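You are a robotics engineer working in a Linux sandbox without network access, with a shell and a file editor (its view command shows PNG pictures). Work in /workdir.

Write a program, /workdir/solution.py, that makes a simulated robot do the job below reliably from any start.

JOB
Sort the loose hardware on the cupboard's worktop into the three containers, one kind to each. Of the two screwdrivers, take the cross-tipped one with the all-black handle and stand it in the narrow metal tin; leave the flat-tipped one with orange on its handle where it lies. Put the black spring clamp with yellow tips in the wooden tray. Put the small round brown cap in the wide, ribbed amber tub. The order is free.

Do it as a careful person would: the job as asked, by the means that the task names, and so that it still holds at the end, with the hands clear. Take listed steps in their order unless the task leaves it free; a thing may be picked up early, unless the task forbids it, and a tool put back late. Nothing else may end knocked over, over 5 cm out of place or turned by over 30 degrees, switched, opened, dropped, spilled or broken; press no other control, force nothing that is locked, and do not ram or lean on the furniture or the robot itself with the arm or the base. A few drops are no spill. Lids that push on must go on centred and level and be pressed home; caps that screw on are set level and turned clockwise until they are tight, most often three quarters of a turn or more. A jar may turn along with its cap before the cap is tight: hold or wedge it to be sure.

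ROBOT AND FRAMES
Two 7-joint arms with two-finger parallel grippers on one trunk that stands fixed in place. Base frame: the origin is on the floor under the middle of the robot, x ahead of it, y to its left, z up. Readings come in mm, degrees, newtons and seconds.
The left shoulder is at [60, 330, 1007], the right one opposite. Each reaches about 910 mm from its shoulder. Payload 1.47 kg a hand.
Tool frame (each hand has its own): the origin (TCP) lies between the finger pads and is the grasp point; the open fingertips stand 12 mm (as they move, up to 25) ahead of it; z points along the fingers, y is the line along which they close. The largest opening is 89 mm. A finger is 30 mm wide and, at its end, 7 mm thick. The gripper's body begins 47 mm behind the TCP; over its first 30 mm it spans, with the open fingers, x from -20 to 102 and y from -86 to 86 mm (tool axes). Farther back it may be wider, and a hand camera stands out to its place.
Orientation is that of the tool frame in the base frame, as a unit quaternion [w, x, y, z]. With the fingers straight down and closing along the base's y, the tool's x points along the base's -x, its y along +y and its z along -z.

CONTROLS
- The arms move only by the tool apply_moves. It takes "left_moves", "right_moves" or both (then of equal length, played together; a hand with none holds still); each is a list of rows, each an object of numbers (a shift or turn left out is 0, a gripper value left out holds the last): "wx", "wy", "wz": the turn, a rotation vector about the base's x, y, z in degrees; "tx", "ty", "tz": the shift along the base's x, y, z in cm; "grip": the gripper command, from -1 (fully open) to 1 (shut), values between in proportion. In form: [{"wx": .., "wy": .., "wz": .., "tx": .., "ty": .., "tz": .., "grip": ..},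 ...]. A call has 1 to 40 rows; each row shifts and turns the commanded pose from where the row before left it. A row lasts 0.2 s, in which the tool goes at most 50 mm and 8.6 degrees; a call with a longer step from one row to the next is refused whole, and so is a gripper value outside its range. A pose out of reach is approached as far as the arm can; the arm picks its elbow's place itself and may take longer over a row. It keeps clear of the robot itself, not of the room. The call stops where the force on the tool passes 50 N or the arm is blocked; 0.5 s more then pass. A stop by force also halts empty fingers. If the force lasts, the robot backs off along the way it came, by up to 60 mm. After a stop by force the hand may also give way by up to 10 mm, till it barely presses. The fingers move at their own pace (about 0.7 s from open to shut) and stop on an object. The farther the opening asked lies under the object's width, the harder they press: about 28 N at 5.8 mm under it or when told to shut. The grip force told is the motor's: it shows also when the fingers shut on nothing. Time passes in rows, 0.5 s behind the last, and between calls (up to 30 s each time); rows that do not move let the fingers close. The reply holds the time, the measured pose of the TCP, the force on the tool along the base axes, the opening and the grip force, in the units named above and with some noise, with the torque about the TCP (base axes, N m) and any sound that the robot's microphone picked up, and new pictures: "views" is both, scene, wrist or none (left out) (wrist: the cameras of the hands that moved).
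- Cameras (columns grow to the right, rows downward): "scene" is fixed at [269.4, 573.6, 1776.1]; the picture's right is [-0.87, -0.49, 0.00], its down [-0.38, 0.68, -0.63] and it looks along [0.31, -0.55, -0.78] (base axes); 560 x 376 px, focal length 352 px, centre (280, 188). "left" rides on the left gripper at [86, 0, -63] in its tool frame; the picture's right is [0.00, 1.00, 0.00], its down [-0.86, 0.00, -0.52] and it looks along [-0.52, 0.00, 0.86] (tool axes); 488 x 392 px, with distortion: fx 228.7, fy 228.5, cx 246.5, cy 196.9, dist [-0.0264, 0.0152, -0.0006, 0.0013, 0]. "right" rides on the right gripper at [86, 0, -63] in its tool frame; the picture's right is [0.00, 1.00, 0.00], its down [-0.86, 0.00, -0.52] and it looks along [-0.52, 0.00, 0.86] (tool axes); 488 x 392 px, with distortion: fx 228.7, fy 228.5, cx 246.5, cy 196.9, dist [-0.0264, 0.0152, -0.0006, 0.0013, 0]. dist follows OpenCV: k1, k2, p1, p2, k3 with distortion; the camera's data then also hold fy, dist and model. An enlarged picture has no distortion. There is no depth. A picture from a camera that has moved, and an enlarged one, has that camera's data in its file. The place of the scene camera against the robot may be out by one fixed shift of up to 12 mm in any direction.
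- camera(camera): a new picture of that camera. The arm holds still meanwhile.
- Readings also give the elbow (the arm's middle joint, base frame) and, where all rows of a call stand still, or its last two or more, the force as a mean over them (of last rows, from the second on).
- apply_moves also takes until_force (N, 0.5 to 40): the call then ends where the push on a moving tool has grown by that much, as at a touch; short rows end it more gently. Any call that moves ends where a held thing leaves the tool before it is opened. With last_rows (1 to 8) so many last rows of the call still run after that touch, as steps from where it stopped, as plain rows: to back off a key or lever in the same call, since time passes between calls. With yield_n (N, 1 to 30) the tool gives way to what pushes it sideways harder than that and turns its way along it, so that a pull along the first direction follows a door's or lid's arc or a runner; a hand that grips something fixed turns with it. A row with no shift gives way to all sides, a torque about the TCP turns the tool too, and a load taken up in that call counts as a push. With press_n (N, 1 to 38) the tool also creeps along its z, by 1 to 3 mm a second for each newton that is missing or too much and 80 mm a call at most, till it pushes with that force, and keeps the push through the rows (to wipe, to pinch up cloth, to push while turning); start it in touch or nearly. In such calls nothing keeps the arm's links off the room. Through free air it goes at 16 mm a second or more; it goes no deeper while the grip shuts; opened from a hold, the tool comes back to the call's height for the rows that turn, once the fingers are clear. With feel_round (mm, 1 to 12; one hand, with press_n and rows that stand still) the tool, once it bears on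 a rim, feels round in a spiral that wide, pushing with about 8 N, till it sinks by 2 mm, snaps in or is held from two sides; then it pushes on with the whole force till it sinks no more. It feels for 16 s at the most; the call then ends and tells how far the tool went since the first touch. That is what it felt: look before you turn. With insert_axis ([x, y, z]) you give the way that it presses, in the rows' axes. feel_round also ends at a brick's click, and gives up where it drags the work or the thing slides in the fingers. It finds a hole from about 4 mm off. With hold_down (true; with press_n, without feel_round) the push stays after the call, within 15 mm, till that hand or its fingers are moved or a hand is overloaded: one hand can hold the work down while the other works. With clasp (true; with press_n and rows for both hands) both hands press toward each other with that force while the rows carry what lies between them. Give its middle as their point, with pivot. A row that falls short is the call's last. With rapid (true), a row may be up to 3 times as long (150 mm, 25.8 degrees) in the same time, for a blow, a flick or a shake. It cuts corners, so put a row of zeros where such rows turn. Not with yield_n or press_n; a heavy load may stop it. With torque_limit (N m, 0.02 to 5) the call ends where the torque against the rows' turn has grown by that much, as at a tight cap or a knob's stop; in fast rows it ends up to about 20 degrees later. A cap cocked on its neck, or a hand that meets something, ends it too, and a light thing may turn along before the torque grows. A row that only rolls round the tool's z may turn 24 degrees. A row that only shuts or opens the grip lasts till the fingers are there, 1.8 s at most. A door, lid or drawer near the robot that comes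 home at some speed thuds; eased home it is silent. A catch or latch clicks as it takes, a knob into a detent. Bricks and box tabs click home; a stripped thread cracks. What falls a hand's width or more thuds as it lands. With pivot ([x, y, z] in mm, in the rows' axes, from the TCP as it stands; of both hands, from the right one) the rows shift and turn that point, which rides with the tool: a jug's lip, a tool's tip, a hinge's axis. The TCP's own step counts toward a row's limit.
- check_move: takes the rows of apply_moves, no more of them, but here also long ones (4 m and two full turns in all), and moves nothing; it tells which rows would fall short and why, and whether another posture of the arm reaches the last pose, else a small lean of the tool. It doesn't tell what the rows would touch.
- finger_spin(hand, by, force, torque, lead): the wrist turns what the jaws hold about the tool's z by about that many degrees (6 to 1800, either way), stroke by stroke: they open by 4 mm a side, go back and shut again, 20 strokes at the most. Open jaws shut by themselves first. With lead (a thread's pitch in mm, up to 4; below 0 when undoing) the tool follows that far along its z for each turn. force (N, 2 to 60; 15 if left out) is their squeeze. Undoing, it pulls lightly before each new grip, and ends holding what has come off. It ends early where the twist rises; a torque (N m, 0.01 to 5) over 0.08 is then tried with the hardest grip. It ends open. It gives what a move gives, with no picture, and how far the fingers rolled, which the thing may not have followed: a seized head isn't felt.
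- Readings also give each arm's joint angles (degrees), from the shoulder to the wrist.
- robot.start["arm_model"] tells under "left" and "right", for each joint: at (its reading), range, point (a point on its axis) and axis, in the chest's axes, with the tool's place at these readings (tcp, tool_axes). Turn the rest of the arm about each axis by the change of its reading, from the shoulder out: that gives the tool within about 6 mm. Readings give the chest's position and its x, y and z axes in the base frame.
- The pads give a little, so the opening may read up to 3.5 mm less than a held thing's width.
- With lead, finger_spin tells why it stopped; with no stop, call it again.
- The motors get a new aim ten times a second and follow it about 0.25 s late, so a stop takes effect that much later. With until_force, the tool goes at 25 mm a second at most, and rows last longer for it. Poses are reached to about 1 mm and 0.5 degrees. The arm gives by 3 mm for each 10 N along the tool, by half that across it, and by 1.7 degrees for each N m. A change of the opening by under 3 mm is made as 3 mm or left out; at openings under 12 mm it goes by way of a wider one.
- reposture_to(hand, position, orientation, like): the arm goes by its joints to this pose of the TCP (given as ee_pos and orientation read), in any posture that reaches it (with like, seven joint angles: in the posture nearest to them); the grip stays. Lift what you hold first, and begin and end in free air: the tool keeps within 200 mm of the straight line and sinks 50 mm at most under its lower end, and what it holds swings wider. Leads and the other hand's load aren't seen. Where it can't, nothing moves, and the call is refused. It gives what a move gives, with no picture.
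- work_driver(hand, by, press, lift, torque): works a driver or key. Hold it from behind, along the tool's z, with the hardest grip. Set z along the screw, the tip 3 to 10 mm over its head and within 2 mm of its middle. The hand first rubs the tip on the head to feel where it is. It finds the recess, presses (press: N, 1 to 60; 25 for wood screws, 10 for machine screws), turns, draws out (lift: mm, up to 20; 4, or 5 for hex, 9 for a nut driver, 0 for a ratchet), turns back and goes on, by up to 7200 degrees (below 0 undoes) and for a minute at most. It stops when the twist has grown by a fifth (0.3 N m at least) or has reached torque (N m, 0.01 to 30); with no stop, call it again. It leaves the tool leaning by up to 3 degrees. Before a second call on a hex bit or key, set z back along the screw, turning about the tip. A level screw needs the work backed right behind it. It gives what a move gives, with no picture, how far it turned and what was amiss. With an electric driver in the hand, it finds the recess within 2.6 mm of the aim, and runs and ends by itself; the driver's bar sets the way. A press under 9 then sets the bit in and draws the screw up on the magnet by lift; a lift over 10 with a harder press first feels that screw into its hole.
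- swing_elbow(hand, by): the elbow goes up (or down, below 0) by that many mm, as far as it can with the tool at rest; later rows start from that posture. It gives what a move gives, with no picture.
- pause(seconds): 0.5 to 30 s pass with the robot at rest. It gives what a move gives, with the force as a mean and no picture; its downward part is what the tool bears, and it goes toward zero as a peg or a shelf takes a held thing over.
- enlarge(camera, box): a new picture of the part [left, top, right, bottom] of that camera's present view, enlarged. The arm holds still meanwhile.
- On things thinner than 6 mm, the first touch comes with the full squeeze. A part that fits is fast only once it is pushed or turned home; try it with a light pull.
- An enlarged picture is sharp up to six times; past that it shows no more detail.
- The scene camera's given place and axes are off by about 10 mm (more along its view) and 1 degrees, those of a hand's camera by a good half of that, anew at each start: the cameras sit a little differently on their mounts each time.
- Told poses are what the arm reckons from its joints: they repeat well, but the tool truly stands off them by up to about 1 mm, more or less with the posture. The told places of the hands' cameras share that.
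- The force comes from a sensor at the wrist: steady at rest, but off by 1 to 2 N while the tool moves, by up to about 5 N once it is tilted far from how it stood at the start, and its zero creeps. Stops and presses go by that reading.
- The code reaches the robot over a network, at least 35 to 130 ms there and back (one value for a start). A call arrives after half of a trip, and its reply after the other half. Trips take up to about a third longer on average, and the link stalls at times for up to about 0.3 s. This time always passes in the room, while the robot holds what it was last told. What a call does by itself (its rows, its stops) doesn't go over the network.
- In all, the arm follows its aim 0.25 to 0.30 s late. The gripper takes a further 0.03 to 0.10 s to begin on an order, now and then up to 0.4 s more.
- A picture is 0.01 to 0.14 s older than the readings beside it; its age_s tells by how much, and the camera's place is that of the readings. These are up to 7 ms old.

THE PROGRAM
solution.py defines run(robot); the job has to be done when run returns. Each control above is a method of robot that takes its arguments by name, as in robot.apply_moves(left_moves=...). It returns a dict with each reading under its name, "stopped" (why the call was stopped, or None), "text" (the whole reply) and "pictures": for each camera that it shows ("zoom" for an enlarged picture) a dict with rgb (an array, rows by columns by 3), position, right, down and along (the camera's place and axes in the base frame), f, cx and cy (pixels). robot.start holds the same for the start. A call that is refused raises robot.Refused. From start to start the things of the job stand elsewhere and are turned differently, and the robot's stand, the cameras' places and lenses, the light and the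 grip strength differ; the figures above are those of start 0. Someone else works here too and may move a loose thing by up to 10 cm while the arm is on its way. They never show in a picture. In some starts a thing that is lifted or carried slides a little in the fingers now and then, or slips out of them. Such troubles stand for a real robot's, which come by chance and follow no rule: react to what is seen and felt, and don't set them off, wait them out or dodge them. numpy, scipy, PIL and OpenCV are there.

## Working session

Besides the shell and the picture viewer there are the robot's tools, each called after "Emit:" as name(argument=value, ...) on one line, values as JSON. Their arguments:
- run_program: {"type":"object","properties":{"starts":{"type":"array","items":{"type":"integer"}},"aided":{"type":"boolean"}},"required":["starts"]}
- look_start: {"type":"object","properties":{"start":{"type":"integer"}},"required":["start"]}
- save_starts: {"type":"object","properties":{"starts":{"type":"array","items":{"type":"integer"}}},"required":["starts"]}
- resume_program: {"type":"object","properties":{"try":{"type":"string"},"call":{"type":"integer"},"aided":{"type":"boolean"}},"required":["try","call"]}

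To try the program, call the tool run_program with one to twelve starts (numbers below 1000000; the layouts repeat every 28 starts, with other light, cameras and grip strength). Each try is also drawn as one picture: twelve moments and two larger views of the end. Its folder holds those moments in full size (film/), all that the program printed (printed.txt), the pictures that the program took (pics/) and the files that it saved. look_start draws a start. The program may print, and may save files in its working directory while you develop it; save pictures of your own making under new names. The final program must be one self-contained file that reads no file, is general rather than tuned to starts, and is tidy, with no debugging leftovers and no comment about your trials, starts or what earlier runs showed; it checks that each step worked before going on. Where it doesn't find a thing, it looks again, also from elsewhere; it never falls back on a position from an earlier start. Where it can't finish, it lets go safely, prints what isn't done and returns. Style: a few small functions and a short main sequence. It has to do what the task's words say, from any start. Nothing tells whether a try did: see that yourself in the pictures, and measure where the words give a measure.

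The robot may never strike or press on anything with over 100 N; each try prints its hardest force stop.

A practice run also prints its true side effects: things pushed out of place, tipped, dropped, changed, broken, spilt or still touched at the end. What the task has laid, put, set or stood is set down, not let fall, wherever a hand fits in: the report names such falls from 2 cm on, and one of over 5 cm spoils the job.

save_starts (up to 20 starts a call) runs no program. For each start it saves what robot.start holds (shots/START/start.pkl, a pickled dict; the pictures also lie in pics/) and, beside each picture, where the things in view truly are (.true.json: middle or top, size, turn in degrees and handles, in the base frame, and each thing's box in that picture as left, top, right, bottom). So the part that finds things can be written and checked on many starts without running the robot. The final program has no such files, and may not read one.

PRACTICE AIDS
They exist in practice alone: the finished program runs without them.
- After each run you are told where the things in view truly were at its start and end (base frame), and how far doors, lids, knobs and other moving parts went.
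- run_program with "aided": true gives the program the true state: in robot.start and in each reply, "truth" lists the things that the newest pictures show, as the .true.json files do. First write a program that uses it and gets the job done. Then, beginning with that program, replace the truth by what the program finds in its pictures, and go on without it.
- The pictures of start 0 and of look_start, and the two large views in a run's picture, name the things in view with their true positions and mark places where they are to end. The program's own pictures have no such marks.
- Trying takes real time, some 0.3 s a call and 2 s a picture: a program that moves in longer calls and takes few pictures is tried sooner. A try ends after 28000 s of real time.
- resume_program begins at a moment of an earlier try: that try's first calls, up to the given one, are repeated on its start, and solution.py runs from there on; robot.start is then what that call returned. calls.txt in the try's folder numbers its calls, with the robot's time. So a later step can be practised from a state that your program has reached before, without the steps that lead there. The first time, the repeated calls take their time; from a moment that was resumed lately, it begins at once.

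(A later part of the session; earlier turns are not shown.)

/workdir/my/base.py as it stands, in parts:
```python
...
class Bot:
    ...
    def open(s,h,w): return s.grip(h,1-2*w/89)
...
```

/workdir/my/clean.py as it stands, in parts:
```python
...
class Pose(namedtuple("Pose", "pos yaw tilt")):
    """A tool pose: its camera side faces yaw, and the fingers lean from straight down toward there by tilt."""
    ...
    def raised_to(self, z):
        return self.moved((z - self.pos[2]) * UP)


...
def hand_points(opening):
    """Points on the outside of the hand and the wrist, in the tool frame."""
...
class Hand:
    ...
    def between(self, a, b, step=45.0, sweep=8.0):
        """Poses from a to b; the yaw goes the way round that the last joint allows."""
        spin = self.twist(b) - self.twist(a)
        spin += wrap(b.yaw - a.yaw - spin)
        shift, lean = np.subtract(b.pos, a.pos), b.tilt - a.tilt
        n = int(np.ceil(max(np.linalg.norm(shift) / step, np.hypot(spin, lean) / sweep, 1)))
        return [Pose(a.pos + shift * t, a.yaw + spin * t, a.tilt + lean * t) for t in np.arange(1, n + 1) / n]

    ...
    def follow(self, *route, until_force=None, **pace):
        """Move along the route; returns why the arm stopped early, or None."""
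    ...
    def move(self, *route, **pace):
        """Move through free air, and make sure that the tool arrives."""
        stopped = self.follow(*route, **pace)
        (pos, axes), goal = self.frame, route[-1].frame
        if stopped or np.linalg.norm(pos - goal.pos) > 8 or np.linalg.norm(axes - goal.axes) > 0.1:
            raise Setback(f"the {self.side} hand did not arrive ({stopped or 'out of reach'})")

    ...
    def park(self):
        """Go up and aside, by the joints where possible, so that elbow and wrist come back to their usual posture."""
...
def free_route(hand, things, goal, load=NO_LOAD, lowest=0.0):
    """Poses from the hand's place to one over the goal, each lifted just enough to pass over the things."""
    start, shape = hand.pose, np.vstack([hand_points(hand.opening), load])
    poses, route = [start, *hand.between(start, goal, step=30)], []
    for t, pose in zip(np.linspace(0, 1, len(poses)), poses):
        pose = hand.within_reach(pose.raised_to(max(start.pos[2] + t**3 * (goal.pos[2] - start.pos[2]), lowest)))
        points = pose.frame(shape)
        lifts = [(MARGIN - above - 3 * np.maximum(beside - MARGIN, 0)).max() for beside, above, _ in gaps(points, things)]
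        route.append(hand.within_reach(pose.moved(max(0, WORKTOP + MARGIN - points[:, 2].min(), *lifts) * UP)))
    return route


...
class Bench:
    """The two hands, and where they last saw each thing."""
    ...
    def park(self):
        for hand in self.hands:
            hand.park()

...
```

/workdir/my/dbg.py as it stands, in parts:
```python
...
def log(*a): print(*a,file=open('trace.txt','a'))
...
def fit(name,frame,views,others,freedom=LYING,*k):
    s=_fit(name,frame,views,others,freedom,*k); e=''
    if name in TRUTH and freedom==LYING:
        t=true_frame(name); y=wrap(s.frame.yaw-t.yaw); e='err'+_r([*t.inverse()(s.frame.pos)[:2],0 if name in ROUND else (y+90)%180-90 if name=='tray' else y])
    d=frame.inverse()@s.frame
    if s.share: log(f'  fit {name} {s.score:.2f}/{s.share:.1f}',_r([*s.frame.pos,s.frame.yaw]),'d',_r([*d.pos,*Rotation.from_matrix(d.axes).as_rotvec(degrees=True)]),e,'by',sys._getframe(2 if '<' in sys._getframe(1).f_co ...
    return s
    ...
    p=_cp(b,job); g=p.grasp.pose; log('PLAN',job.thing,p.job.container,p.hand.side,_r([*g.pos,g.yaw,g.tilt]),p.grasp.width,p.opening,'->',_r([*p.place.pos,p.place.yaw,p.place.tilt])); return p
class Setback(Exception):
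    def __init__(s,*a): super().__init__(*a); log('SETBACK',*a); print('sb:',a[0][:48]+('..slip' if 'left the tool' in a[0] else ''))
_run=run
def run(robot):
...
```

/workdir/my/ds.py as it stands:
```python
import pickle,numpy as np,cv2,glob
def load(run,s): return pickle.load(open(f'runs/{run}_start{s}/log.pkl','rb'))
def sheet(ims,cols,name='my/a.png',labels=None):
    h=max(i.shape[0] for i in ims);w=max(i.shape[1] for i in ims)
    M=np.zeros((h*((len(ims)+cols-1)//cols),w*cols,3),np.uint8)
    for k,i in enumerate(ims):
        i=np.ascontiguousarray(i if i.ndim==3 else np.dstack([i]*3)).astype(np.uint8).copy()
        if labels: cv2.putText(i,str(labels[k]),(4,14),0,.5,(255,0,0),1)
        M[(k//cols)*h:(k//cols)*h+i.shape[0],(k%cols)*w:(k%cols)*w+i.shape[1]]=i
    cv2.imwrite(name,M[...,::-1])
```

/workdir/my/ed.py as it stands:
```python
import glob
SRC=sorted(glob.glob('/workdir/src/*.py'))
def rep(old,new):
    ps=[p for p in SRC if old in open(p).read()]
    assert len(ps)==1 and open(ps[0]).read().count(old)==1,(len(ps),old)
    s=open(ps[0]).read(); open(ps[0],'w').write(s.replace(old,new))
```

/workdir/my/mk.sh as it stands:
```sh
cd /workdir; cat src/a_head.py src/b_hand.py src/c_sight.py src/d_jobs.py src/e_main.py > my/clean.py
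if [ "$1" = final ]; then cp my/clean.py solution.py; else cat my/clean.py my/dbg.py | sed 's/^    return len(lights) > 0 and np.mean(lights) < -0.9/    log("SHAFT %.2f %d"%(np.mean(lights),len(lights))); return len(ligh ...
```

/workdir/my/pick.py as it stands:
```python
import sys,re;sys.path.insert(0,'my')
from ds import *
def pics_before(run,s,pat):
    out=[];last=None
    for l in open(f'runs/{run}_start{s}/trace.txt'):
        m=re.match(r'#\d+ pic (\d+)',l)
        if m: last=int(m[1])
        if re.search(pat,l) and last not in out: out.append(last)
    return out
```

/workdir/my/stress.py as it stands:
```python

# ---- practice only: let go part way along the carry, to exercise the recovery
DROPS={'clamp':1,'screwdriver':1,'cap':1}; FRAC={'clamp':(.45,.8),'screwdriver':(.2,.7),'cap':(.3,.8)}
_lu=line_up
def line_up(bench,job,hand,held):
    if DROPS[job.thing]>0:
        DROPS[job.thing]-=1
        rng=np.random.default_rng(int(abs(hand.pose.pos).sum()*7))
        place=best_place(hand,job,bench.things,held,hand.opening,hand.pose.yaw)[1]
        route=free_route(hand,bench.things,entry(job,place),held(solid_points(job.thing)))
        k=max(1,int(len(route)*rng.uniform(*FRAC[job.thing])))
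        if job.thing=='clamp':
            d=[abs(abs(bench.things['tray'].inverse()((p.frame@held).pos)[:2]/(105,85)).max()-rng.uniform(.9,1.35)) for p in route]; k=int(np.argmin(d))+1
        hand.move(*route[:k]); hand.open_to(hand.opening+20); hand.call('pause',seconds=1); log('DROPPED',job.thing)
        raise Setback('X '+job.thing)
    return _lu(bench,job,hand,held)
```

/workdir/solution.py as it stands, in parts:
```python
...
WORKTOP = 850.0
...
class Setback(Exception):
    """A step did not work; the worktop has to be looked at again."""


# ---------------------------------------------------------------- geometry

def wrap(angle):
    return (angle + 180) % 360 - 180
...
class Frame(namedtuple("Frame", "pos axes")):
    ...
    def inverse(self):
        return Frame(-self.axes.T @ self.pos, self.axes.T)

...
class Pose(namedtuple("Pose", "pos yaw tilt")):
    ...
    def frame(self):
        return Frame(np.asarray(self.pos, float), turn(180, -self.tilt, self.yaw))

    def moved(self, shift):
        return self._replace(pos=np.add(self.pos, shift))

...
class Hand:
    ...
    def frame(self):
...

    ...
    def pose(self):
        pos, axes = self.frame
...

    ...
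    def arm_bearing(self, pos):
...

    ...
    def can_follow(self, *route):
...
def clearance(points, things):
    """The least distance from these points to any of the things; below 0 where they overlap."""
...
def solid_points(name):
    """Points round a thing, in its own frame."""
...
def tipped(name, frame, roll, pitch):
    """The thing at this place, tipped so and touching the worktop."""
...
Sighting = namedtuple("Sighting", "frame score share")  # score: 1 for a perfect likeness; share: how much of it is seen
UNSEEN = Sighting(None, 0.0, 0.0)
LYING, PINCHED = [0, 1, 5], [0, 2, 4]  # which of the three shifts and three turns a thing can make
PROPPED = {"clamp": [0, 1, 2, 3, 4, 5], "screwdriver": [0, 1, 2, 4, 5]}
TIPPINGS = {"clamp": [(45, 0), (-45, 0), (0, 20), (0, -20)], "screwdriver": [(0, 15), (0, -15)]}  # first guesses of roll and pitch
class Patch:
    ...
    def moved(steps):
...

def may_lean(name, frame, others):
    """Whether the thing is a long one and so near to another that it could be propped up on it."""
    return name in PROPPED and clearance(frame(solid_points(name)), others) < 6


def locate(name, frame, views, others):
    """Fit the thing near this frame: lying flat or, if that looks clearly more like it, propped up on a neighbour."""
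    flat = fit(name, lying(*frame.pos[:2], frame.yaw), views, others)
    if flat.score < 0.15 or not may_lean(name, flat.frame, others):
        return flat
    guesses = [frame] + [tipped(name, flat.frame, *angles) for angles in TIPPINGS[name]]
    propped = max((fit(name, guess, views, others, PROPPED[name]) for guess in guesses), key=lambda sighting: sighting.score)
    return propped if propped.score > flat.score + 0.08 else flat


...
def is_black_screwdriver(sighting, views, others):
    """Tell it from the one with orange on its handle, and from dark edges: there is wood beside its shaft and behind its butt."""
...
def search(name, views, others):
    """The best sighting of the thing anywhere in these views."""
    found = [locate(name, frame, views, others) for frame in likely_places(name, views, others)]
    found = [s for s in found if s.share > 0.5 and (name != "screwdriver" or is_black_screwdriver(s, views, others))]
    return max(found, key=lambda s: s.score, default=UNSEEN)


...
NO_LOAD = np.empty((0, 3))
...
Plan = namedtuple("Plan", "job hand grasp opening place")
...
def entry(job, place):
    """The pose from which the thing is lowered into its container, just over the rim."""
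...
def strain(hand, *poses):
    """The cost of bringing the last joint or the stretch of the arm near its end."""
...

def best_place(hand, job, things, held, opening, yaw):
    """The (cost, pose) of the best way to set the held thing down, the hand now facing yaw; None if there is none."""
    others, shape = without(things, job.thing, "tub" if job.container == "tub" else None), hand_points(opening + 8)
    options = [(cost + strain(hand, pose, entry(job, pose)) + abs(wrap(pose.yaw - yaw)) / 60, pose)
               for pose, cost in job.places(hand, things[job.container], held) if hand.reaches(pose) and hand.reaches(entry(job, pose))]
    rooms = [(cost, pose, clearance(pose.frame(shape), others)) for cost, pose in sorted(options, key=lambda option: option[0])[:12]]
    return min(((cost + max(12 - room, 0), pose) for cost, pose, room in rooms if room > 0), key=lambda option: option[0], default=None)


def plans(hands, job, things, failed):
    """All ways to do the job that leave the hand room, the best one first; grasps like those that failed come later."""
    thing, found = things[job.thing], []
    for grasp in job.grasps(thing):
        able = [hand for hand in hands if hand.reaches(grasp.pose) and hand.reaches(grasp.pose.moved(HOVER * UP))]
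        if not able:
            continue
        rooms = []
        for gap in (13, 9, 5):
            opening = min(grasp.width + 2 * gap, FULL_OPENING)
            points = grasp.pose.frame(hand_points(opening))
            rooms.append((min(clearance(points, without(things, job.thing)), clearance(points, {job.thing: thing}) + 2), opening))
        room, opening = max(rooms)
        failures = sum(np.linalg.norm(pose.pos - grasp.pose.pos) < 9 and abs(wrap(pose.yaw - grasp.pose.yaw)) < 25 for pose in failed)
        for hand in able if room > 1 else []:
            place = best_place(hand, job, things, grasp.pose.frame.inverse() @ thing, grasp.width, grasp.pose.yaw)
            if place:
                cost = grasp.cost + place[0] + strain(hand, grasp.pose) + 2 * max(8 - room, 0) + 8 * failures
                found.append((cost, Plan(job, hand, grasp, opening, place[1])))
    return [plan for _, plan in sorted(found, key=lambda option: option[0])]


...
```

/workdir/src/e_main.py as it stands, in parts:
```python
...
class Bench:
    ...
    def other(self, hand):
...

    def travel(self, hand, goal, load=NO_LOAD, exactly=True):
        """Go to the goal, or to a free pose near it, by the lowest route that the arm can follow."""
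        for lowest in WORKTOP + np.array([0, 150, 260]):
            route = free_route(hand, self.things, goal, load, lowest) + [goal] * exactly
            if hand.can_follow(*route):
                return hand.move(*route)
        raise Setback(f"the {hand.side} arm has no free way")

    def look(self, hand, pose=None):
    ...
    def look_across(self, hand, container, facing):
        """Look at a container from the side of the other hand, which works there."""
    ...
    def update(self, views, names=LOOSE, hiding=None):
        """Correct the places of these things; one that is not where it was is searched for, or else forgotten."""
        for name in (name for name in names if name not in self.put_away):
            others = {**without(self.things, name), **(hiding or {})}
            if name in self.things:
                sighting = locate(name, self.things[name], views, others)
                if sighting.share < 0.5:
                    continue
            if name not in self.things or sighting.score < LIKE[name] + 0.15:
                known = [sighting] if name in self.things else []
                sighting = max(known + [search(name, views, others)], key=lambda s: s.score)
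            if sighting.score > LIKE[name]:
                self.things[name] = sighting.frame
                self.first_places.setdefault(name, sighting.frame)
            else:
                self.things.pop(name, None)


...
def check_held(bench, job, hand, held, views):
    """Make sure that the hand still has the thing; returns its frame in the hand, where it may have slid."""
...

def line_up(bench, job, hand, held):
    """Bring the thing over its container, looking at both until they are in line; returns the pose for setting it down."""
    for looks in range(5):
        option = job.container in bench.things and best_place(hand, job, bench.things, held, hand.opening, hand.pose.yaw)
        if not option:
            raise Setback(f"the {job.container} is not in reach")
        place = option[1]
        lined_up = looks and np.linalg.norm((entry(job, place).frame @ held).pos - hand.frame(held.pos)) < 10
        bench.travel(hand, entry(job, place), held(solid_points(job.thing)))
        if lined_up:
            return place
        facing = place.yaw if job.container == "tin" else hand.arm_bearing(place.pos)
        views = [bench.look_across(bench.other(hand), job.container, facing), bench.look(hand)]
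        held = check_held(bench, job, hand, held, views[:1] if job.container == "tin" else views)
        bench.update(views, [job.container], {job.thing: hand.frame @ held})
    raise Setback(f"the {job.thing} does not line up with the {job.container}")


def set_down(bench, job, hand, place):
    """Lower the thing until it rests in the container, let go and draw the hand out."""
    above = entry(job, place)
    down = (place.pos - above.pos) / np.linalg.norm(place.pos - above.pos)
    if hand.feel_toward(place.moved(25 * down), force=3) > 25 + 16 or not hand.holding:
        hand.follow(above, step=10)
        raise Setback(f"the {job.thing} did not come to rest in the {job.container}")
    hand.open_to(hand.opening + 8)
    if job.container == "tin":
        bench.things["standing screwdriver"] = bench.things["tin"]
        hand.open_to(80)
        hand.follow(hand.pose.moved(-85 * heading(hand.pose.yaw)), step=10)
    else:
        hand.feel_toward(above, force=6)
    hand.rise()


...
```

```bash
cd /workdir && grep -B14 -A4 -m1 "no free way" runs/016_start12/trace.txt | cut -c1-200 | grep -v " pic "; cat > my/v2.py <<'EOF'
exec(open('my/lib.py').read()); exec(open('my/pick.py').read())
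L=load('016',9); i=pics_before('016',9,'was not found')[0]; print(i,L[i]['truth']['clamp'])
sheet([L[k]['pic']['rgb'] for k in (i-7,i-6,i-5)],3)
EOF
python my/v2.py; rm -f trace.txt; awk '/DROPPED clamp/{f=1} /was not found/{if(f)n++} f&&n<2' runs/016_start9/trace.txt | grep "fit clamp\|fit tray\|SETBACK" | awk '$3+0>0.3 || /SETBACK/' | cut -c1-100
```

```text
#297 t=417.6 r n=23  uf [514 -74 881] j [18 15 6 114 19 52 81] el [179 -285 1276] w 31.7 0.0 F [-0.6, 0.1, -0.1] 
  fit screwdriver 0.61/1.0 [507 -55 850 -69] d [3 -1 0 0 0 0] err[7 1 0] by check_still_there
#299 t=418.9 r n=1 g=1.00  [514 -74 881] j [18 15 6 114 19 52 81] el [179 -285 1276] w 6.1 27.4 F [-0.6, -0.1, -0.2] 
#300 t=419.9 r n=2   [514 -74 911] j [18 13 6 112 18 56 82] el [168 -289 1281] w 6.1 27.3 F [-0.7, -0.6, -1.3] 
#302 t=424.9 r n=19   [628 -56 1106] j [17 3 8 108 -176 5 176] el [122 -303 1297] w 6.1 27.3 F [-0.7, -0.2, -1.5] 
#304 t=428.8 l n=12   [495 158 1081] j [81 -62 -63 157 14 -6 -68] el [69 582 1165] w 88.9 0.0 F [-1.1, -0.5, -0.7] 
  fit handle 0.78/0.8 [659 -40 1075 13] d [-6 0 -3 0 2 0]  by check_held
  fit tin 0.95/0.7 [642 -50 850 0] d [-1 0 0 0 0 0] err[0 1 0] by locate
#307 check right hand would fall short: row 2 (row 2: joint 5, 7 at its end (1 is at the shoulder); short by 6.0 mm and 3.0 degrees; another posture of the arm reaches the
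#308 check right hand would fall short: row 2 (row 2: joint 5, 7 at its end (1 is at the shoulder); short by 6.0 mm and 3.0 degrees; another posture of the arm reaches the
#309 check right hand would fall short: row 2 (row 2: joint 5, 7 at its end (1 is at the shoulder); short by 6.0 mm and 3.0 degrees; another posture of the arm reaches the
SETBACK the right arm has no free way
#311 t=433.8 r n=18   [517 -77 915] j [33 12 -10 112 22 57 79] el [160 -277 1282] w 6.1 27.6 F [-0.3, -0.1, -1.0] 
#312 t=436.3 r n=10  uf [516 -76 882] j [32 15 -10 113 23 54 78] el [173 -269 1276] w 6.1 27.4 F [-0.9, -0.4, -1.0] row 9 (right hand): the force on the tool changed by as muc
#313 t=437.4 r n=3  uf [516 -77 881] j [32 15 -10 114 23 53 77] el [172 -269 1276] w 6.1 27.7 F [-1.2, -0.1, -0.1] row 3 (right hand): the force on the tool changed by as muc
#314 t=438.4 r n=1 g=0.28  [516 -77 881] j [32 15 -10 114 23 53 77] el [172 -269 1276] w 32.0 0.0 F [-1.0, 0.0, -0.1] 
28 {'name': 'spring clamp', 'centre': [538.0, 277.0, 862.0], 'size': [152.0, 43.0, 23.0], 'yaw': 107.0, 'tilt': 61, 'foot_top_z': [828.0, 897.0], 'handles': [[558.0, 248.0, 886.0]]}
SETBACK X clamp
  fit tray 0.80/1.0 [661 240 850 90] d [-1 1 0 0 0 0] err[1 0 0] by locate
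  fit tray 0.81/1.0 [661 241 850 90] d [1 0 0 0 0 0] err[2 0 0] by locate
  fit clamp 0.44/0.9 [551 294 850 116] d [4 2 0 0 0 4] err[5 5 9] by locate
  fit clamp 0.44/0.9 [553 294 854 116] d [4 1 4 -5 -6 3]  by locate
  fit clamp 0.33/0.9 [541 288 869 110] d [-1 -2 -19 10 0 -10]  by locate
  fit clamp 0.61/0.9 [557 293 869 107] d [-4 7 -14 -11 11 1]  by locate
  fit clamp 0.45/0.9 [547 294 849 115] d [-9 4 -29 14 7 -2]  by locate
  fit clamp 0.35/1.0 [518 263 850 -66] d [-2 0 0 0 0 -2] err[-16 46 -173] by locate
  fit tray 0.89/0.9 [661 241 850 90] d [0 0 0 0 0 0] err[2 0 0] by locate
SETBACK the clamp or the tray was not found
  fit tray 0.82/1.0 [662 241 850 90] d [-1 0 0 0 0 0] err[2 -1 0] by locate
  fit tray 0.77/1.0 [661 239 850 90] d [-1 1 0 0 0 0] err[0 0 0] by locate
  fit clamp 0.40/0.9 [553 294 850 113] d [7 0 0 0 0 1] err[4 3 6] by locate
  fit clamp 0.49/0.9 [552 293 859 116] d [5 1 9 -9 -4 4]  by locate
  fit clamp 0.36/0.9 [537 289 879 124] d [1 8 -15 -18 -36 36]  by locate
  fit clamp 0.62/0.9 [556 293 872 107] d [-3 7 -10 -12 10 4]  by locate
  fit clamp 0.45/0.9 [548 292 854 115] d [6 6 -19 13 -30 6]  by locate
  fit clamp 0.45/0.9 [548 293 852 114] d [-9 5 -26 13 10 0]  by locate
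  fit clamp 0.39/1.0 [517 265 850 -66] d [-4 0 0 0 0 -2] err[-13 46 -173] by locate
  fit tray 0.82/0.9 [661 241 850 90] d [2 0 0 0 0 0] err[2 0 0] by locate
```

View /workdir/my/a.png

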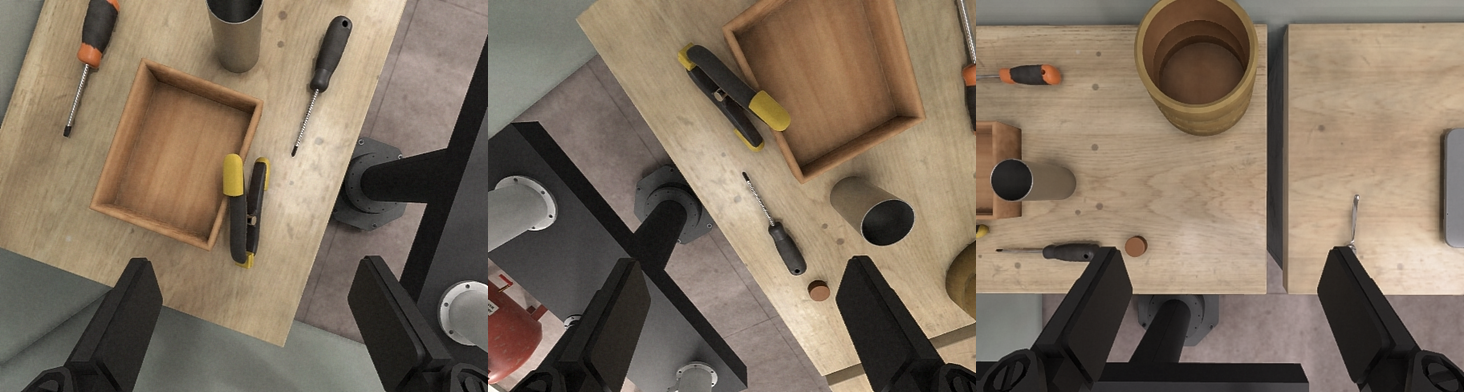

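```bash
cd /workdir && python - <<'EOF'
import glob,re
for f in sorted(glob.glob('runs/01[1-6]_start*/trace.txt')):
    T=open(f).read().splitlines(); on=False; js=[]
    for l in T:
        m=re.match(r'PLAN screwdriver tin (\w)\w* \[\S+ \S+ \S+ (\S+)',l)
        if m: on=m[1]; js=[]; y=m[2]
        m=re.match(r'#\d+ t=\S+ (\w) n=\d+ (g=\S+)? ?(uf)?.* j \[(.*?)\]',l)
        if m and on==m[1]:
            j=m[4].split()
            if m[2]=='g=-0.80': print(f[5:8]+'/'+f.split('start')[1].split('/')[0],on,y,':',*j[4:],end=' | '); on=False
EOF
python - <<'EOF'
import pickle
s=pickle.load(open('/workdir/shots/0/start.pkl','rb'))
print([j['range'] for j in s['arm_model']['left']['joints']] if 'joints' in s['arm_model']['left'] else s['arm_model']['left'])
EOF
```

```text
013/10 r 82 : 166 24 -142 | 013/17 l 77 : -162 24 140 | 013/18 r 95 : 163 30 -139 | 013/22 r -101 : -168 32 142 | 013/23 r 108 : -10 -62 26 | 013/24 r 89 : 167 34 -141 | 013/25 r 56 : 15 -60 -36 | 013/26 r 80 : 10 -65 -38 | 013/27 r -87 : -20 -63 61 | 013/4 r 92 : 12 -59 -25 | 013/8 l 78 : -3 -69 46 | 014/1 l -60 : 4 -53 -18 | 014/2 l 88 : -175 42 138 | 014/27 r -63 : -24 -47 44 | 014/3 l -90 : 16 -53 -38 | 015/24 r 59 : -2 -48 4 | 015/27 r 80 : 3 -68 -29 | 015/6 r 75 : 16 -50 -34 | 015/8 l 77 : -160 21 141 | 016/14 l 89 : -18 -64 62 | 016/16 r 86 : 18 -56 -40 | 016/24 r 65 : -8 -59 16 | 016/8 l 76 : -5 -67 45 | 016/9 l -91 : 15 -51 -32 | {'at': [65.93, -22.62, -24.99, 104.17, -9.39, 96.46, -138.41], 'range': [[-175.0, 175.0], [-116.0, 118.0], [-175.0, 175.0], [-3.0, 181.0], [-175.0, 175.0], [-95.0, 178.0], [-175.0, 175.0]], 'point': [[60.0, 330.0, 0.0], [60.0, 330.0, 0.0], [14.0, 432.9, 270.5], [52.2, 401.8, 288.8], [308.8, 191.1, 403.1], [308.8, 191.1, 403.1], [365.6, 140.7, 306.1]], 'axis': [[0.0, 0.0,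 -1.0], [0.913, 0.4079, 0.0], [0.1569, -0.3512, -0.9231], [0.6684, 0.7258, -0.1625], [-0.7433, 0.6595, -0.112], [0.6637, 0.748, -0.0004], [0.0006, 0.0, 1.0]], 'slides': [False, False, False, False, False, False, False], 'tcp': [365.5, 140.7, 156.3], 'tool_axes': [[-1.0, -0.0002, 0.0006], [-0.0002, 1.0, 0.0], [-0.0006, 0.0, -1.0]]}
```

```bash
cd /workdir && python - <<'EOF'
exec(open('my/ed.py').read())
rep('''    start, shape = hand.pose, np.vstack([hand_points(hand.opening), load])
    poses, route = [start, *hand.between(start, goal, step=30)], []
''','''    start, shape = hand.pose, np.vstack([hand_points(hand.opening), load])
    poses, route = [start], []
    if goal.tilt - start.tilt > 60:  # turning first keeps the wrist from flipping over as it comes in line with the forearm
        poses += hand.between(start, Pose(0.7 * start.pos + 0.3 * goal.pos, goal.yaw, start.tilt + 20), step=30)
    poses += hand.between(poses[-1], goal, step=30)
''')
EOF
sh my/mk.sh final; python - <<'EOF'
import glob,re
C={}
for f in sorted(glob.glob('/workdir/runs/01[1-6]_start*/trace.txt')):
    for l in open(f):
        m=re.match(r'PLAN screwdriver tin (\w+) \[(.*?)\].*-> \[(.*?)\]',l)
        if m:
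            g=tuple(map(int,m[2].split())); p=tuple(map(int,m[3].split())); C[(g[0]//25,g[1]//25,g[3]//15,p[0]//10,p[1]//10)]=(m[1],g,p)
C=list(C.values()); print(len(C))
s=open('/workdir/my/clean.py').read()
s+=f'''
CASES={C}
def run(robot):
    b=Bench(robot); b.park(); out=[]
    for side,g,p in CASES:
        h=b.hands[side=='right']; r=[]
        for variant in (0,1):
            h.park(); h.move(Pose(np.array([g[0],g[1],1100.]),0,31)); h.move(Pose(np.array([g[0],g[1],1000.]),g[3],g[4]))
            goal=Pose(np.array([p[0],p[1],p[2]+122.]),p[3],p[4])
            route=free_route(h,{{}},goal) if variant else [q.raised_to(1000+(goal.pos[2]-1000)*t) for q,t in zip(h.between(h.pose,goal),np.linspace(0.05,1,len(h.between(h.pose,goal))))]
            h.follow(*route,goal); r.append(int(h.readings[side+'_joint angles'][4]))
        h.park(); out.append(r)
    print(out)
'''
open('/workdir/solution.py','w').write(s)
EOF
```

```text
1080 my/clean.py
46
```

Emit:
run_program(starts=[2], aided=true)

```text
start 2: the program ran to its end; ended at 1472 s after 460 calls; force stops 0; side effects: none; picture: runs/017_start2/film.png
truly, at the start (base frame, mm): cross screwdriver middle [460.0, -65.0, 865.0], turned 153.0 degrees; swab tin top [625.0, -50.0, 853.0], turned 90.0 degrees; spring clamp middle [436.0, 229.0, 863.0], turned -69.0 degrees; wooden tray top [645.0, 130.0, 858.0], turned 88.0 degrees; lid middle [505.0, -200.0, 858.0], turned 90.0 degrees; wax tub top [787.0, -252.0, 862.0], turned -87.0 degrees; swab tin middle [625.0, -50.0, 900.0], turned 90.0 degrees; wooden tray middle [645.0, 130.0, 875.0], turned 90.0 degrees
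truly, at the end (base frame, mm): cross screwdriver middle [460.0, -65.0, 865.0], turned 153.0 degrees; swab tin top [625.0, -50.0, 853.0], turned 90.0 degrees; spring clamp middle [436.0, 229.0, 863.0], turned -69.0 degrees; wooden tray top [645.0, 130.0, 858.0], turned 88.0 degrees; lid middle [505.0, -200.0, 858.0], turned 90.0 degrees; wax tub top [787.0, -252.0, 862.0], turned -87.0 degrees; teaspoon middle [500.0, -550.0, 857.0], turned 170.0 degrees
[[49, -2], [-145, -141], [159, 4], [-153, -5], [-157, 3], [157, 2], [155, 4], [15, 4], [175, 0], [-175, 1], [158, 2], [133, 13], [-23, -7], [-6, -33], [-7, -18], [-3, -12], [174, 6], [-170, -3], [-47, 0], [-166, 11], [15, -10], [150, 8], [144, 9], [-51, -2], [159, -1], [164, -14], [173, 5], [17, 3], [-174, 1], [-172, 3], [-151, -39], [-168, 14], [-170, 14], [-169, 13], [-173, 12], [-170, 13], [-171, 11], [-48, 0], [-47, -2], [169, -2], [166, -1], [156, 2], [154, 3], [-170, 14], [-174, -1], [176, 9]]
```

```bash
cd /workdir && python - <<'EOF'
exec(open('my/ed.py').read())
rep('''    if flat.score < 0.15 or not may_lean(name, flat.frame, others):
        return flat
    guesses = [frame] + [tipped(name, flat.frame, *angles) for angles in TIPPINGS[name]]
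    propped = max((fit(name, guess, views, others, PROPPED[name]) for guess in guesses), key=lambda sighting: sighting.score)
''','''    guesses = [frame] if frame.axes[2, 2] < 0.999 else []
    if flat.score > 0.15 and may_lean(name, flat.frame, others):
        guesses += [tipped(name, flat.frame, *angles) for angles in TIPPINGS[name]]
    propped = most_alike(fit(name, guess, views, others, PROPPED[name]) for guess in guesses)
''')
rep('''def may_lean(''','''def most_alike(sightings):
    return max(sightings, key=lambda sighting: sighting.score, default=Sighting(None, 0.0, 0.0))


def may_lean(''')
rep('''UNSEEN = Sighting(None, 0.0, 0.0)
''','')
rep('''    found = [s for s in found if s.share > 0.5 and (name != "screwdriver" or is_black_screwdriver(s, views, others))]
    return max(found, key=lambda s: s.score, default=UNSEEN)
''','''    return most_alike(s for s in found if s.share > 0.5 and (name != "screwdriver" or is_black_screwdriver(s, views, others)))
''')
rep('''                sighting = max(known + [search(name, views, others)], key=lambda s: s.score)''','''                sighting = most_alike([*known, search(name, views, others)])''')
rep('np.mean(lights) < -0.9','np.mean(lights) < -0.83')
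rep('''def best_place(hand, job, things, held, opening, yaw):
    """The (cost, pose) of the best way to set the held thing down, the hand now facing yaw; None if there is none."""''',
'''def ways_down(hand, job, things, held, opening, yaw):
    """The (cost, pose) pairs for setting the held thing down, the hand now facing yaw, the best one first."""''')
rep('''    rooms = [(cost, pose, clearance(pose.frame(shape), others)) for cost, pose in sorted(options, key=lambda option: option[0])[:12]]
    return min(((cost + max(12 - room, 0), pose) for cost, pose, room in rooms if room > 0), key=lambda option: option[0], default=None)
''','''    rooms = [(cost, pose, clearance(pose.frame(shape), others)) for cost, pose in by_cost(options)[:12]]
    return by_cost((cost + max(12 - room, 0), pose) for cost, pose, room in rooms if room > 0)
''')
rep('''def ways_down(''','''def by_cost(options):
    return sorted(options, key=lambda option: option[0])


def ways_down(''')
rep('''            place = best_place(hand, job, things, grasp.pose.frame.inverse() @ thing, grasp.width, grasp.pose.yaw)
            if place:
                cost = grasp.cost + place[0] + strain(hand, grasp.pose) + 2 * max(8 - room, 0) + 8 * failures
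                found.append((cost, Plan(job, hand, grasp, opening, place[1])))
    return [plan for _, plan in sorted(found, key=lambda option: option[0])]
''','''            for cost, place in ways_down(hand, job, things, grasp.pose.frame.inverse() @ thing, grasp.width, grasp.pose.yaw)[:1]:
                cost += grasp.cost + strain(hand, grasp.pose) + 2 * max(8 - room, 0) + 8 * failures
                found.append((cost, Plan(job, hand, grasp, opening, place)))
    return [plan for _, plan in by_cost(found)]
''')
rep('''    def travel(self, hand, goal, load=NO_LOAD, exactly=True):
        """Go to the goal, or to a free pose near it, by the lowest route that the arm can follow."""
        for lowest in WORKTOP + np.array([0, 150, 260]):
            route = free_route(hand, self.things, goal, load, lowest) + [goal] * exactly
            if hand.can_follow(*route):
                return hand.move(*route)
''','''    def travel(self, hand, goal, load=NO_LOAD, exactly=True, then=()):
        """Go to the goal, or to a free pose near it, by the lowest route that the arm can follow and then go on from."""
        for lowest in WORKTOP + np.array([0, 150, 260]):
            route = free_route(hand, self.things, goal, load, lowest) + [goal] * exactly
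            if hand.can_follow(*route, *then):
                return hand.move(*route)
''')
rep('''        raise Setback(f"the {hand.side} arm has no free way")''','''        raise NoWay(f"the {hand.side} arm has no free way")''')
rep('''    """A step did not work; the worktop has to be looked at again."""
''','''    """A step did not work; the worktop has to be looked at again."""


class NoWay(Setback):
    """The arm cannot get there, and has not moved."""
''')
s=open('src/e_main.py').read()
a=s.index('def line_up'); b=s.index('def set_down')
s=s[:a]+'''def carry_over(bench, job, hand, held):
    """Bring the thing over its container; returns the pose for setting it down."""
    if job.container in bench.things:
        for _, place in ways_down(hand, job, bench.things, held, hand.opening, hand.pose.yaw):
            with suppress(NoWay):
                bench.travel(hand, entry(job, place), held(solid_points(job.thing)), then=[place])
                return place
    raise Setback(f"the {job.container} is not in reach")


def line_up(bench, job, hand, held):
    """Look at the thing and its container, and correct, until they are in line; returns the pose for setting it down."""
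    place = carry_over(bench, job, hand, held)
    for _ in range(4):
        facing = place.yaw if job.container == "tin" else hand.arm_bearing(place.pos)
        views = [bench.look_across(bench.other(hand), job.container, facing), bench.look(hand)]
        held = check_held(bench, job, hand, held, views[:1] if job.container == "tin" else views)
        bench.update(views, [job.container], {job.thing: hand.frame @ held})
        seen_at = hand.frame(held.pos)
        place = carry_over(bench, job, hand, held)
        if np.linalg.norm(hand.frame(held.pos) - seen_at) < 10:
            return place
    raise Setback(f"the {job.thing} does not line up with the {job.container}")


'''+s[b:]
open('src/e_main.py','w').write(s)
EOF
sed -i 's/< -0\.9/< -0.83/g' my/mk.sh
python - <<'EOF'
s=open('/workdir/my/dbg.py').read()
s=s.replace('''class Setback(Exception):
    def __init__(s,*a): super().__init__(*a); log('SETBACK',*a); print('sb:',a[0][:48]+('..slip' if 'left the tool' in a[0] else ''))
''','''def _sb(s,*a): Exception.__init__(s,*a); log('SETBACK',*a); print('sb:','slip' if 'left the tool' in a[0] else a[0][4:34] if a[0][0]=='t' else a[0])
Setback.__init__=_sb
''')
open('/workdir/my/dbg.py','w').write(s)
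s=open('/workdir/my/stress.py').read()
s=s.replace("best_place(hand,job,bench.things,held,hand.opening,hand.pose.yaw)[1]","ways_down(hand,job,bench.things,held,hand.opening,hand.pose.yaw)[0][1]").replace("'cap':1}","'cap':0}")
open('/workdir/my/stress.py','w').write(s)
EOF
sh my/mk.sh && cat my/stress.py >> solution.py; cat > my/sum.py <<'EOF'
import sys,glob,re
for d in sorted(glob.glob(f'runs/{sys.argv[1]}_start*'),key=lambda p:int(p.split('start')[1])):
    o=[]
    for l in open(d+'/trace.txt'):
        m=re.match(r'PLAN (\w{3})\w* (\w+).*?(left|right) \[\S+ \S+ (\S+) \S+ (\S+)\] (\d+)\S* (\d+)',l)
        if m: o.append(f"{m[1]}{'*' if m[2]=='first' else ''}(z{m[4]} t{m[5]} w{m[6]}/{m[7]})")
        elif l.startswith('SHAFT'): o.append(l.split()[1])
        elif 'check_held' in l and 'handle' in l: o.append('h'+l.split()[2][1:4])
        elif 'g=-0.80' in l: o.append('j5='+re.search(r' j \[(.*?)\]',l)[1].split()[4])
    print(d.split('start')[1],*o)
EOF
```

```text
1096 my/clean.py
```

Emit:
run_program(starts=[9,12,5,11,13,20,23], aided=true)

```text
start 9: the program ran to its end; ended at 527 s after 364 calls; force stops 0; side effects: none; picture: runs/018_start9/film.png
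truly, at the start (base frame, mm): cross screwdriver middle [510.0, 79.0, 865.0], turned 90.0 degrees; swab tin top [640.0, 59.0, 853.0], turned 90.0 degrees; spring clamp middle [479.0, 318.0, 863.0], turned 126.0 degrees; wooden tray top [660.0, 239.0, 858.0], turned 88.0 degrees; lid middle [520.0, -91.0, 858.0], turned 90.0 degrees; wax tub top [821.0, -219.0, 862.0], turned -12.0 degrees; swab tin middle [640.0, 59.0, 900.0], turned 90.0 degrees
truly, at the end (base frame, mm): cross screwdriver middle [643.0, 65.0, 955.0], turned 68.0 degrees; swab tin top [640.0, 59.0, 853.0], turned 90.0 degrees; spring clamp middle [675.0, 243.0, 871.0], turned 89.0 degrees; wooden tray top [661.0, 239.0, 858.0], turned 88.0 degrees; lid middle [864.0, -211.0, 870.0], turned 83.0 degrees; wax tub top [821.0, -219.0, 862.0], turned -12.0 degrees; teaspoon middle [550.0, -500.0, 857.0], turned 170.0 degrees
truly, parts that move: left glue cupboard door turns from 0 (shut) to 108 (open) degrees: 0 at the start, 0 to 0 on the way, 0 at the end; right glue cupboard door turns from 0 (shut) to 108 (open) degrees: 0 at the start, 0 to 0 on the way, 0 at the end
sb: X clamp
sb: screwdriver is no longer where
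sb: X screwdriver

start 12: the program ran to its end; ended at 648 s after 440 calls; force stops 0; side effects: none; picture: runs/018_start12/film.png
truly, at the start (base frame, mm): cross screwdriver middle [460.0, -10.0, 865.0], turned -99.0 degrees; swab tin top [643.0, -50.0, 853.0], turned 90.0 degrees; spring clamp middle [420.0, 271.0, 864.0], turned -62.0 degrees; wooden tray top [663.0, 130.0, 858.0], turned 88.0 degrees; lid middle [523.0, -200.0, 858.0], turned 90.0 degrees; wax tub top [767.0, -292.0, 862.0], turned 103.0 degrees; wooden tray middle [663.0, 130.0, 875.0], turned 90.0 degrees; swab tin middle [643.0, -50.0, 900.0], turned 90.0 degrees
truly, at the end (base frame, mm): cross screwdriver middle [641.0, -56.0, 955.0], turned -110.0 degrees; swab tin top [644.0, -50.0, 853.0], turned 90.0 degrees; spring clamp middle [630.0, 134.0, 871.0], turned -91.0 degrees; wooden tray top [663.0, 131.0, 858.0], turned 88.0 degrees; lid middle [792.0, -293.0, 870.0], turned 93.0 degrees; wax tub top [769.0, -292.0, 862.0], turned 103.0 degrees; teaspoon middle [500.0, -550.0, 857.0], turned 170.0 degrees
truly, parts that move: left glue cupboard door turns from 0 (shut) to 108 (open) degrees: 0 at the start, 0 to 0 on the way, 0 at the end; right glue cupboard door turns from 0 (shut) to 108 (open) degrees: 0 at the start, 0 to 0 on the way, 0 at the end
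sb: clamp is no longer where it la
sb: X clamp
sb: X screwdriver
sb: screwdriver did not come to re
sb: screwdriver did not come to re

start 5: the program ran to its end; ended at 432 s after 282 calls; force stops 0; side effects: none; picture: runs/018_start5/film.png
truly, at the start (base frame, mm): cross screwdriver middle [529.0, -17.0, 865.0], turned -80.0 degrees; swab tin top [690.0, -64.0, 853.0], turned 90.0 degrees; spring clamp middle [600.0, 382.0, 863.0], turned -46.0 degrees; wooden tray top [710.0, 116.0, 858.0], turned 88.0 degrees; lid middle [570.0, -214.0, 858.0], turned 90.0 degrees; wax tub top [806.0, -246.0, 862.0], turned -5.0 degrees
truly, at the end (base frame, mm): cross screwdriver middle [685.0, -65.0, 955.0], turned -157.0 degrees; swab tin top [690.0, -64.0, 853.0], turned 90.0 degrees; spring clamp middle [680.0, 116.0, 871.0], turned 89.0 degrees; wooden tray top [710.0, 116.0, 858.0], turned 88.0 degrees; lid middle [843.0, -242.0, 870.0], turned 97.0 degrees; wax tub top [807.0, -246.0, 862.0], turned -5.0 degrees; teaspoon middle [600.0, -500.0, 857.0], turned 170.0 degrees
truly, parts that move: left glue cupboard door turns from 0 (shut) to 108 (open) degrees: 0 at the start, 0 to 0 on the way, 0 at the end; right glue cupboard door turns from 0 (shut) to 108 (open) degrees: 0 at the start, 0 to 0 on the way, 0 at the end
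sb: X clamp
sb: X screwdriver

start 11: the program ran to its end; ended at 642 s after 488 calls; force stops 0; side effects: none; picture: runs/018_start11/film.png
truly, at the start (base frame, mm): cross screwdriver middle [463.0, 48.0, 865.0], turned 83.0 degrees; swab tin top [590.0, -36.0, 853.0], turned 90.0 degrees; spring clamp middle [438.0, 316.0, 864.0], turned -163.0 degrees; wooden tray top [610.0, 144.0, 858.0], turned 88.0 degrees; lid middle [470.0, -186.0, 858.0], turned 90.0 degrees; swab tin middle [590.0, -36.0, 900.0], turned 90.0 degrees; wooden tray middle [610.0, 144.0, 875.0], turned 90.0 degrees
truly, at the end (base frame, mm): cross screwdriver middle [586.0, -34.0, 955.0], turned 151.0 degrees; swab tin top [590.0, -36.0, 853.0], turned 90.0 degrees; spring clamp middle [630.0, 146.0, 871.0], turned 90.0 degrees; wooden tray top [610.0, 144.0, 858.0], turned 88.0 degrees; lid middle [830.0, -340.0, 870.0], turned 70.0 degrees; teaspoon middle [500.0, -600.0, 857.0], turned 170.0 degrees
truly, parts that move: right glue cupboard door turns from 0 (shut) to 108 (open) degrees: 0 at the start, 0 to 0 on the way, 0 at the end; left glue cupboard door turns from 0 (shut) to 108 (open) degrees: 0 at the start, 0 to 0 on the way, 0 at the end
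sb: X clamp
sb: slip
sb: X screwdriver
sb: screwdriver is no longer where
sb: screwdriver is no longer where
sb: screwdriver is no longer where
sb: screwdriver is no longer where
sb: screwdriver is no longer where

start 13: the program ran to its end; ended at 581 s after 411 calls; force stops 0; side effects: none; picture: runs/018_start13/film.png
truly, at the start (base frame, mm): cross screwdriver middle [484.0, -94.0, 865.0], turned -120.0 degrees; swab tin top [640.0, -111.0, 853.0], turned 90.0 degrees; spring clamp middle [479.0, 261.0, 863.0], turned 31.0 degrees; wooden tray top [660.0, 69.0, 858.0], turned 88.0 degrees; lid middle [520.0, -261.0, 858.0], turned 90.0 degrees; wax tub top [781.0, -287.0, 862.0], turned 4.0 degrees
truly, at the end (base frame, mm): cross screwdriver middle [483.0, -168.0, 865.0], turned -57.0 degrees; swab tin top [640.0, -111.0, 853.0], turned 90.0 degrees; spring clamp middle [631.0, 73.0, 871.0], turned 91.0 degrees; wooden tray top [660.0, 69.0, 858.0], turned 88.0 degrees; lid middle [807.0, -282.0, 870.0], turned 93.0 degrees; wax tub top [782.0, -286.0, 862.0], turned 4.0 degrees; teaspoon middle [550.0, -550.0, 857.0], turned 170.0 degrees
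truly, parts that move: left glue cupboard door turns from 0 (shut) to 108 (open) degrees: 0 at the start, 0 to 0 on the way, 0 at the end; right glue cupboard door turns from 0 (shut) to 108 (open) degrees: 0 at the start, 0 to 0 on the way, 0 at the end
sb: X clamp
sb: screwdriver is no longer where
sb: screwdriver is no longer where
sb: screwdriver is no longer where
sb: X screwdriver
sb: screwdriver is no longer where
sb: screwdriver is no longer where
sb: screwdriver is no longer where
sb: screwdriver is no longer where
sb: screwdriver is no longer where
sb: screwdriver is no longer where
sb: screwdriver is no longer where
sb: screwdriver is no longer where
Not done: the screwdriver is not in the tin (the screwdriver is no longer where it lay).

start 20: the program ran to its end; ended at 1318 s after 936 calls; force stops 0; side effects: none; picture: runs/018_start20/film.png
truly, at the start (base frame, mm): cross screwdriver middle [515.0, 0.0, 865.0], turned 84.0 degrees; swab tin top [640.0, -65.0, 853.0], turned 90.0 degrees; spring clamp middle [474.0, 248.0, 863.0], turned -46.0 degrees; wooden tray top [660.0, 115.0, 858.0], turned 88.0 degrees; lid middle [520.0, -215.0, 858.0], turned 90.0 degrees; wax tub top [799.0, -323.0, 862.0], turned -73.0 degrees; swab tin middle [640.0, -65.0, 900.0], turned 90.0 degrees
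truly, at the end (base frame, mm): cross screwdriver middle [535.0, 20.0, 882.0], turned 72.0 degrees; swab tin top [640.0, -65.0, 853.0], turned 90.0 degrees; spring clamp middle [537.0, 138.0, 903.0], turned -90.0 degrees; wooden tray top [640.0, 113.0, 858.0], turned 87.0 degrees; lid middle [831.0, -322.0, 870.0], turned 91.0 degrees; wax tub top [800.0, -323.0, 862.0], turned -73.0 degrees
truly, parts that move: left glue cupboard door turns from 0 (shut) to 108 (open) degrees: 0 at the start, 0 to 0 on the way, 0 at the end; right glue cupboard door turns from 0 (shut) to 108 (open) degrees: 0 at the start, 0 to 0 on the way, 0 at the end
sb: slip
sb: fingers did not close on the c
sb: clamp or the tray was not foun
sb: clamp or the tray was not foun
sb: clamp or the tray was not foun
sb: clamp or the tray was not foun
sb: X screwdriver
sb: screwdriver or the tin was not
sb: screwdriver or the tin was not
sb: screwdriver or the tin was not
sb: screwdriver or the tin was not
sb: screwdriver or the tin was not
sb: clamp or the tray was not foun
sb: clamp or the tray was not foun
sb: clamp or the tray was not foun
sb: clamp or the tray was not foun
sb: clamp or the tray was not foun
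sb: clamp or the tray was not foun
sb: screwdriver or the tin was not
sb: screwdriver or the tin was not
sb: screwdriver or the tin was not
sb: screwdriver or the tin was not
sb: screwdriver or the tin was not
sb: screwdriver or the tin was not
Not done: the clamp is not in the tray (the clamp or the tray was not found).
Not done: the screwdriver is not in the tin (the screwdriver or the tin was not found).

start 23: the program ran to its end; ended at 387 s after 282 calls; force stops 0; side effects: none; picture: runs/018_start23/film.png
truly, at the start (base frame, mm): cross screwdriver middle [451.0, -98.0, 865.0], turned 109.0 degrees; swab tin top [590.0, -140.0, 853.0], turned 90.0 degrees; spring clamp middle [448.0, 143.0, 863.0], turned -124.0 degrees; wooden tray top [610.0, 40.0, 858.0], turned 88.0 degrees; lid middle [470.0, -290.0, 858.0], turned 90.0 degrees; wax tub top [656.0, -313.0, 862.0], turned 98.0 degrees; swab tin middle [590.0, -140.0, 900.0], turned 90.0 degrees; amber glue tub middle [656.0, -313.0, 907.0], turned 98.0 degrees; wooden tray middle [610.0, 40.0, 875.0], turned 90.0 degrees; teaspoon middle [500.0, -550.0, 857.0], turned 170.0 degrees
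truly, at the end (base frame, mm): cross screwdriver middle [587.0, -140.0, 955.0], turned -154.0 degrees; swab tin top [590.0, -140.0, 853.0], turned 90.0 degrees; spring clamp middle [585.0, 41.0, 871.0], turned -91.0 degrees; wooden tray top [610.0, 40.0, 858.0], turned 88.0 degrees; lid middle [680.0, -313.0, 870.0], turned 92.0 degrees; wax tub top [657.0, -313.0, 862.0], turned 98.0 degrees; teaspoon middle [500.0, -550.0, 857.0], turned 170.0 degrees
truly, parts that move: left glue cupboard door turns from 0 (shut) to 108 (open) degrees: 0 at the start, 0 to 0 on the way, 0 at the end; right glue cupboard door turns from 0 (shut) to 108 (open) degrees: 0 at the start, 0 to 0 on the way, 0 at the end
sb: X clamp
sb: X screwdriver
```

```bash
cd /workdir && python my/sum.py 018
```

```text
5 cla(z876 t12 w58/84) cla(z929 t24 w58/84) cap(z880 t25 w38/64) scr(z880 t-16 w6/32) -0.34 scr(z880 t-16 w6/32) h.73 j5=-12 -1.50
9 cla(z876 t12 w58/84) j5=16 cla(z876 t12 w58/84) cap(z880 t29 w38/64) scr(z880 t-16 w6/32) scr(z880 t-16 w6/32) -0.39 scr*(z880 t0 w32/58) -0.40 scr(z880 t-16 w6/32) h.88 j5=2 -1.52
11 cla(z876 t12 w58/84) cla(z876 t12 w58/84) cap(z880 t21 w38/64) cap(z880 t21 w38/64) scr(z880 t-16 w6/32) -0.41 scr(z901 t0 w6/32) scr(z904 t0 w6/24) scr(z908 t1 w6/24) scr(z900 t0 w6/32) scr(z904 t0 w6/32) scr(z907 t0 w6/16) h.82 j5=-5 -1.51
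12 cla(z876 t12 w58/84) cla(z876 t12 w58/84) cla(z876 t12 w58/84) cap(z880 t17 w38/64) scr(z880 t-16 w6/32) -0.47 scr(z877 t0 w6/32) h.93 -0.44 scr(z877 t0 w6/32) h.92 -0.44 scr(z877 t0 w6/32) h.90 j5=5 -1.41
13 cla(z876 t12 w58/84) cla(z914 t12 w58/84) cap(z880 t17 w38/64) scr(z880 t-16 w6/32) scr(z880 t-16 w6/32) scr(z880 t-16 w6/32) scr(z880 t-16 w6/32) -0.31 scr(z880 t-16 w6/32) scr(z880 t-16 w6/32) scr(z880 t-16 w6/32) scr(z880 t-16 w6/32) scr(z880 t-16 w6/32) scr(z880 t-16 w6/32) scr(z880 t-16 w6/32) scr(z880 t-16 w6/32)
20 cla(z876 t12 w58/84) cla(z876 t12 w58/84) cap(z880 t21 w38/64) scr(z879 t-8 w6/16) -0.41 -0.40 -0.40 -0.38 -0.39 -0.40 -0.41 -0.41 -0.41 -0.39 -0.42 -0.40
23 cla(z876 t12 w58/84) j5=15 cla(z876 t12 w58/84) cap(z880 t17 w38/64) scr(z880 t-16 w6/32) -0.32 scr(z899 t-1 w6/32) h.70 j5=6 -1.47
```

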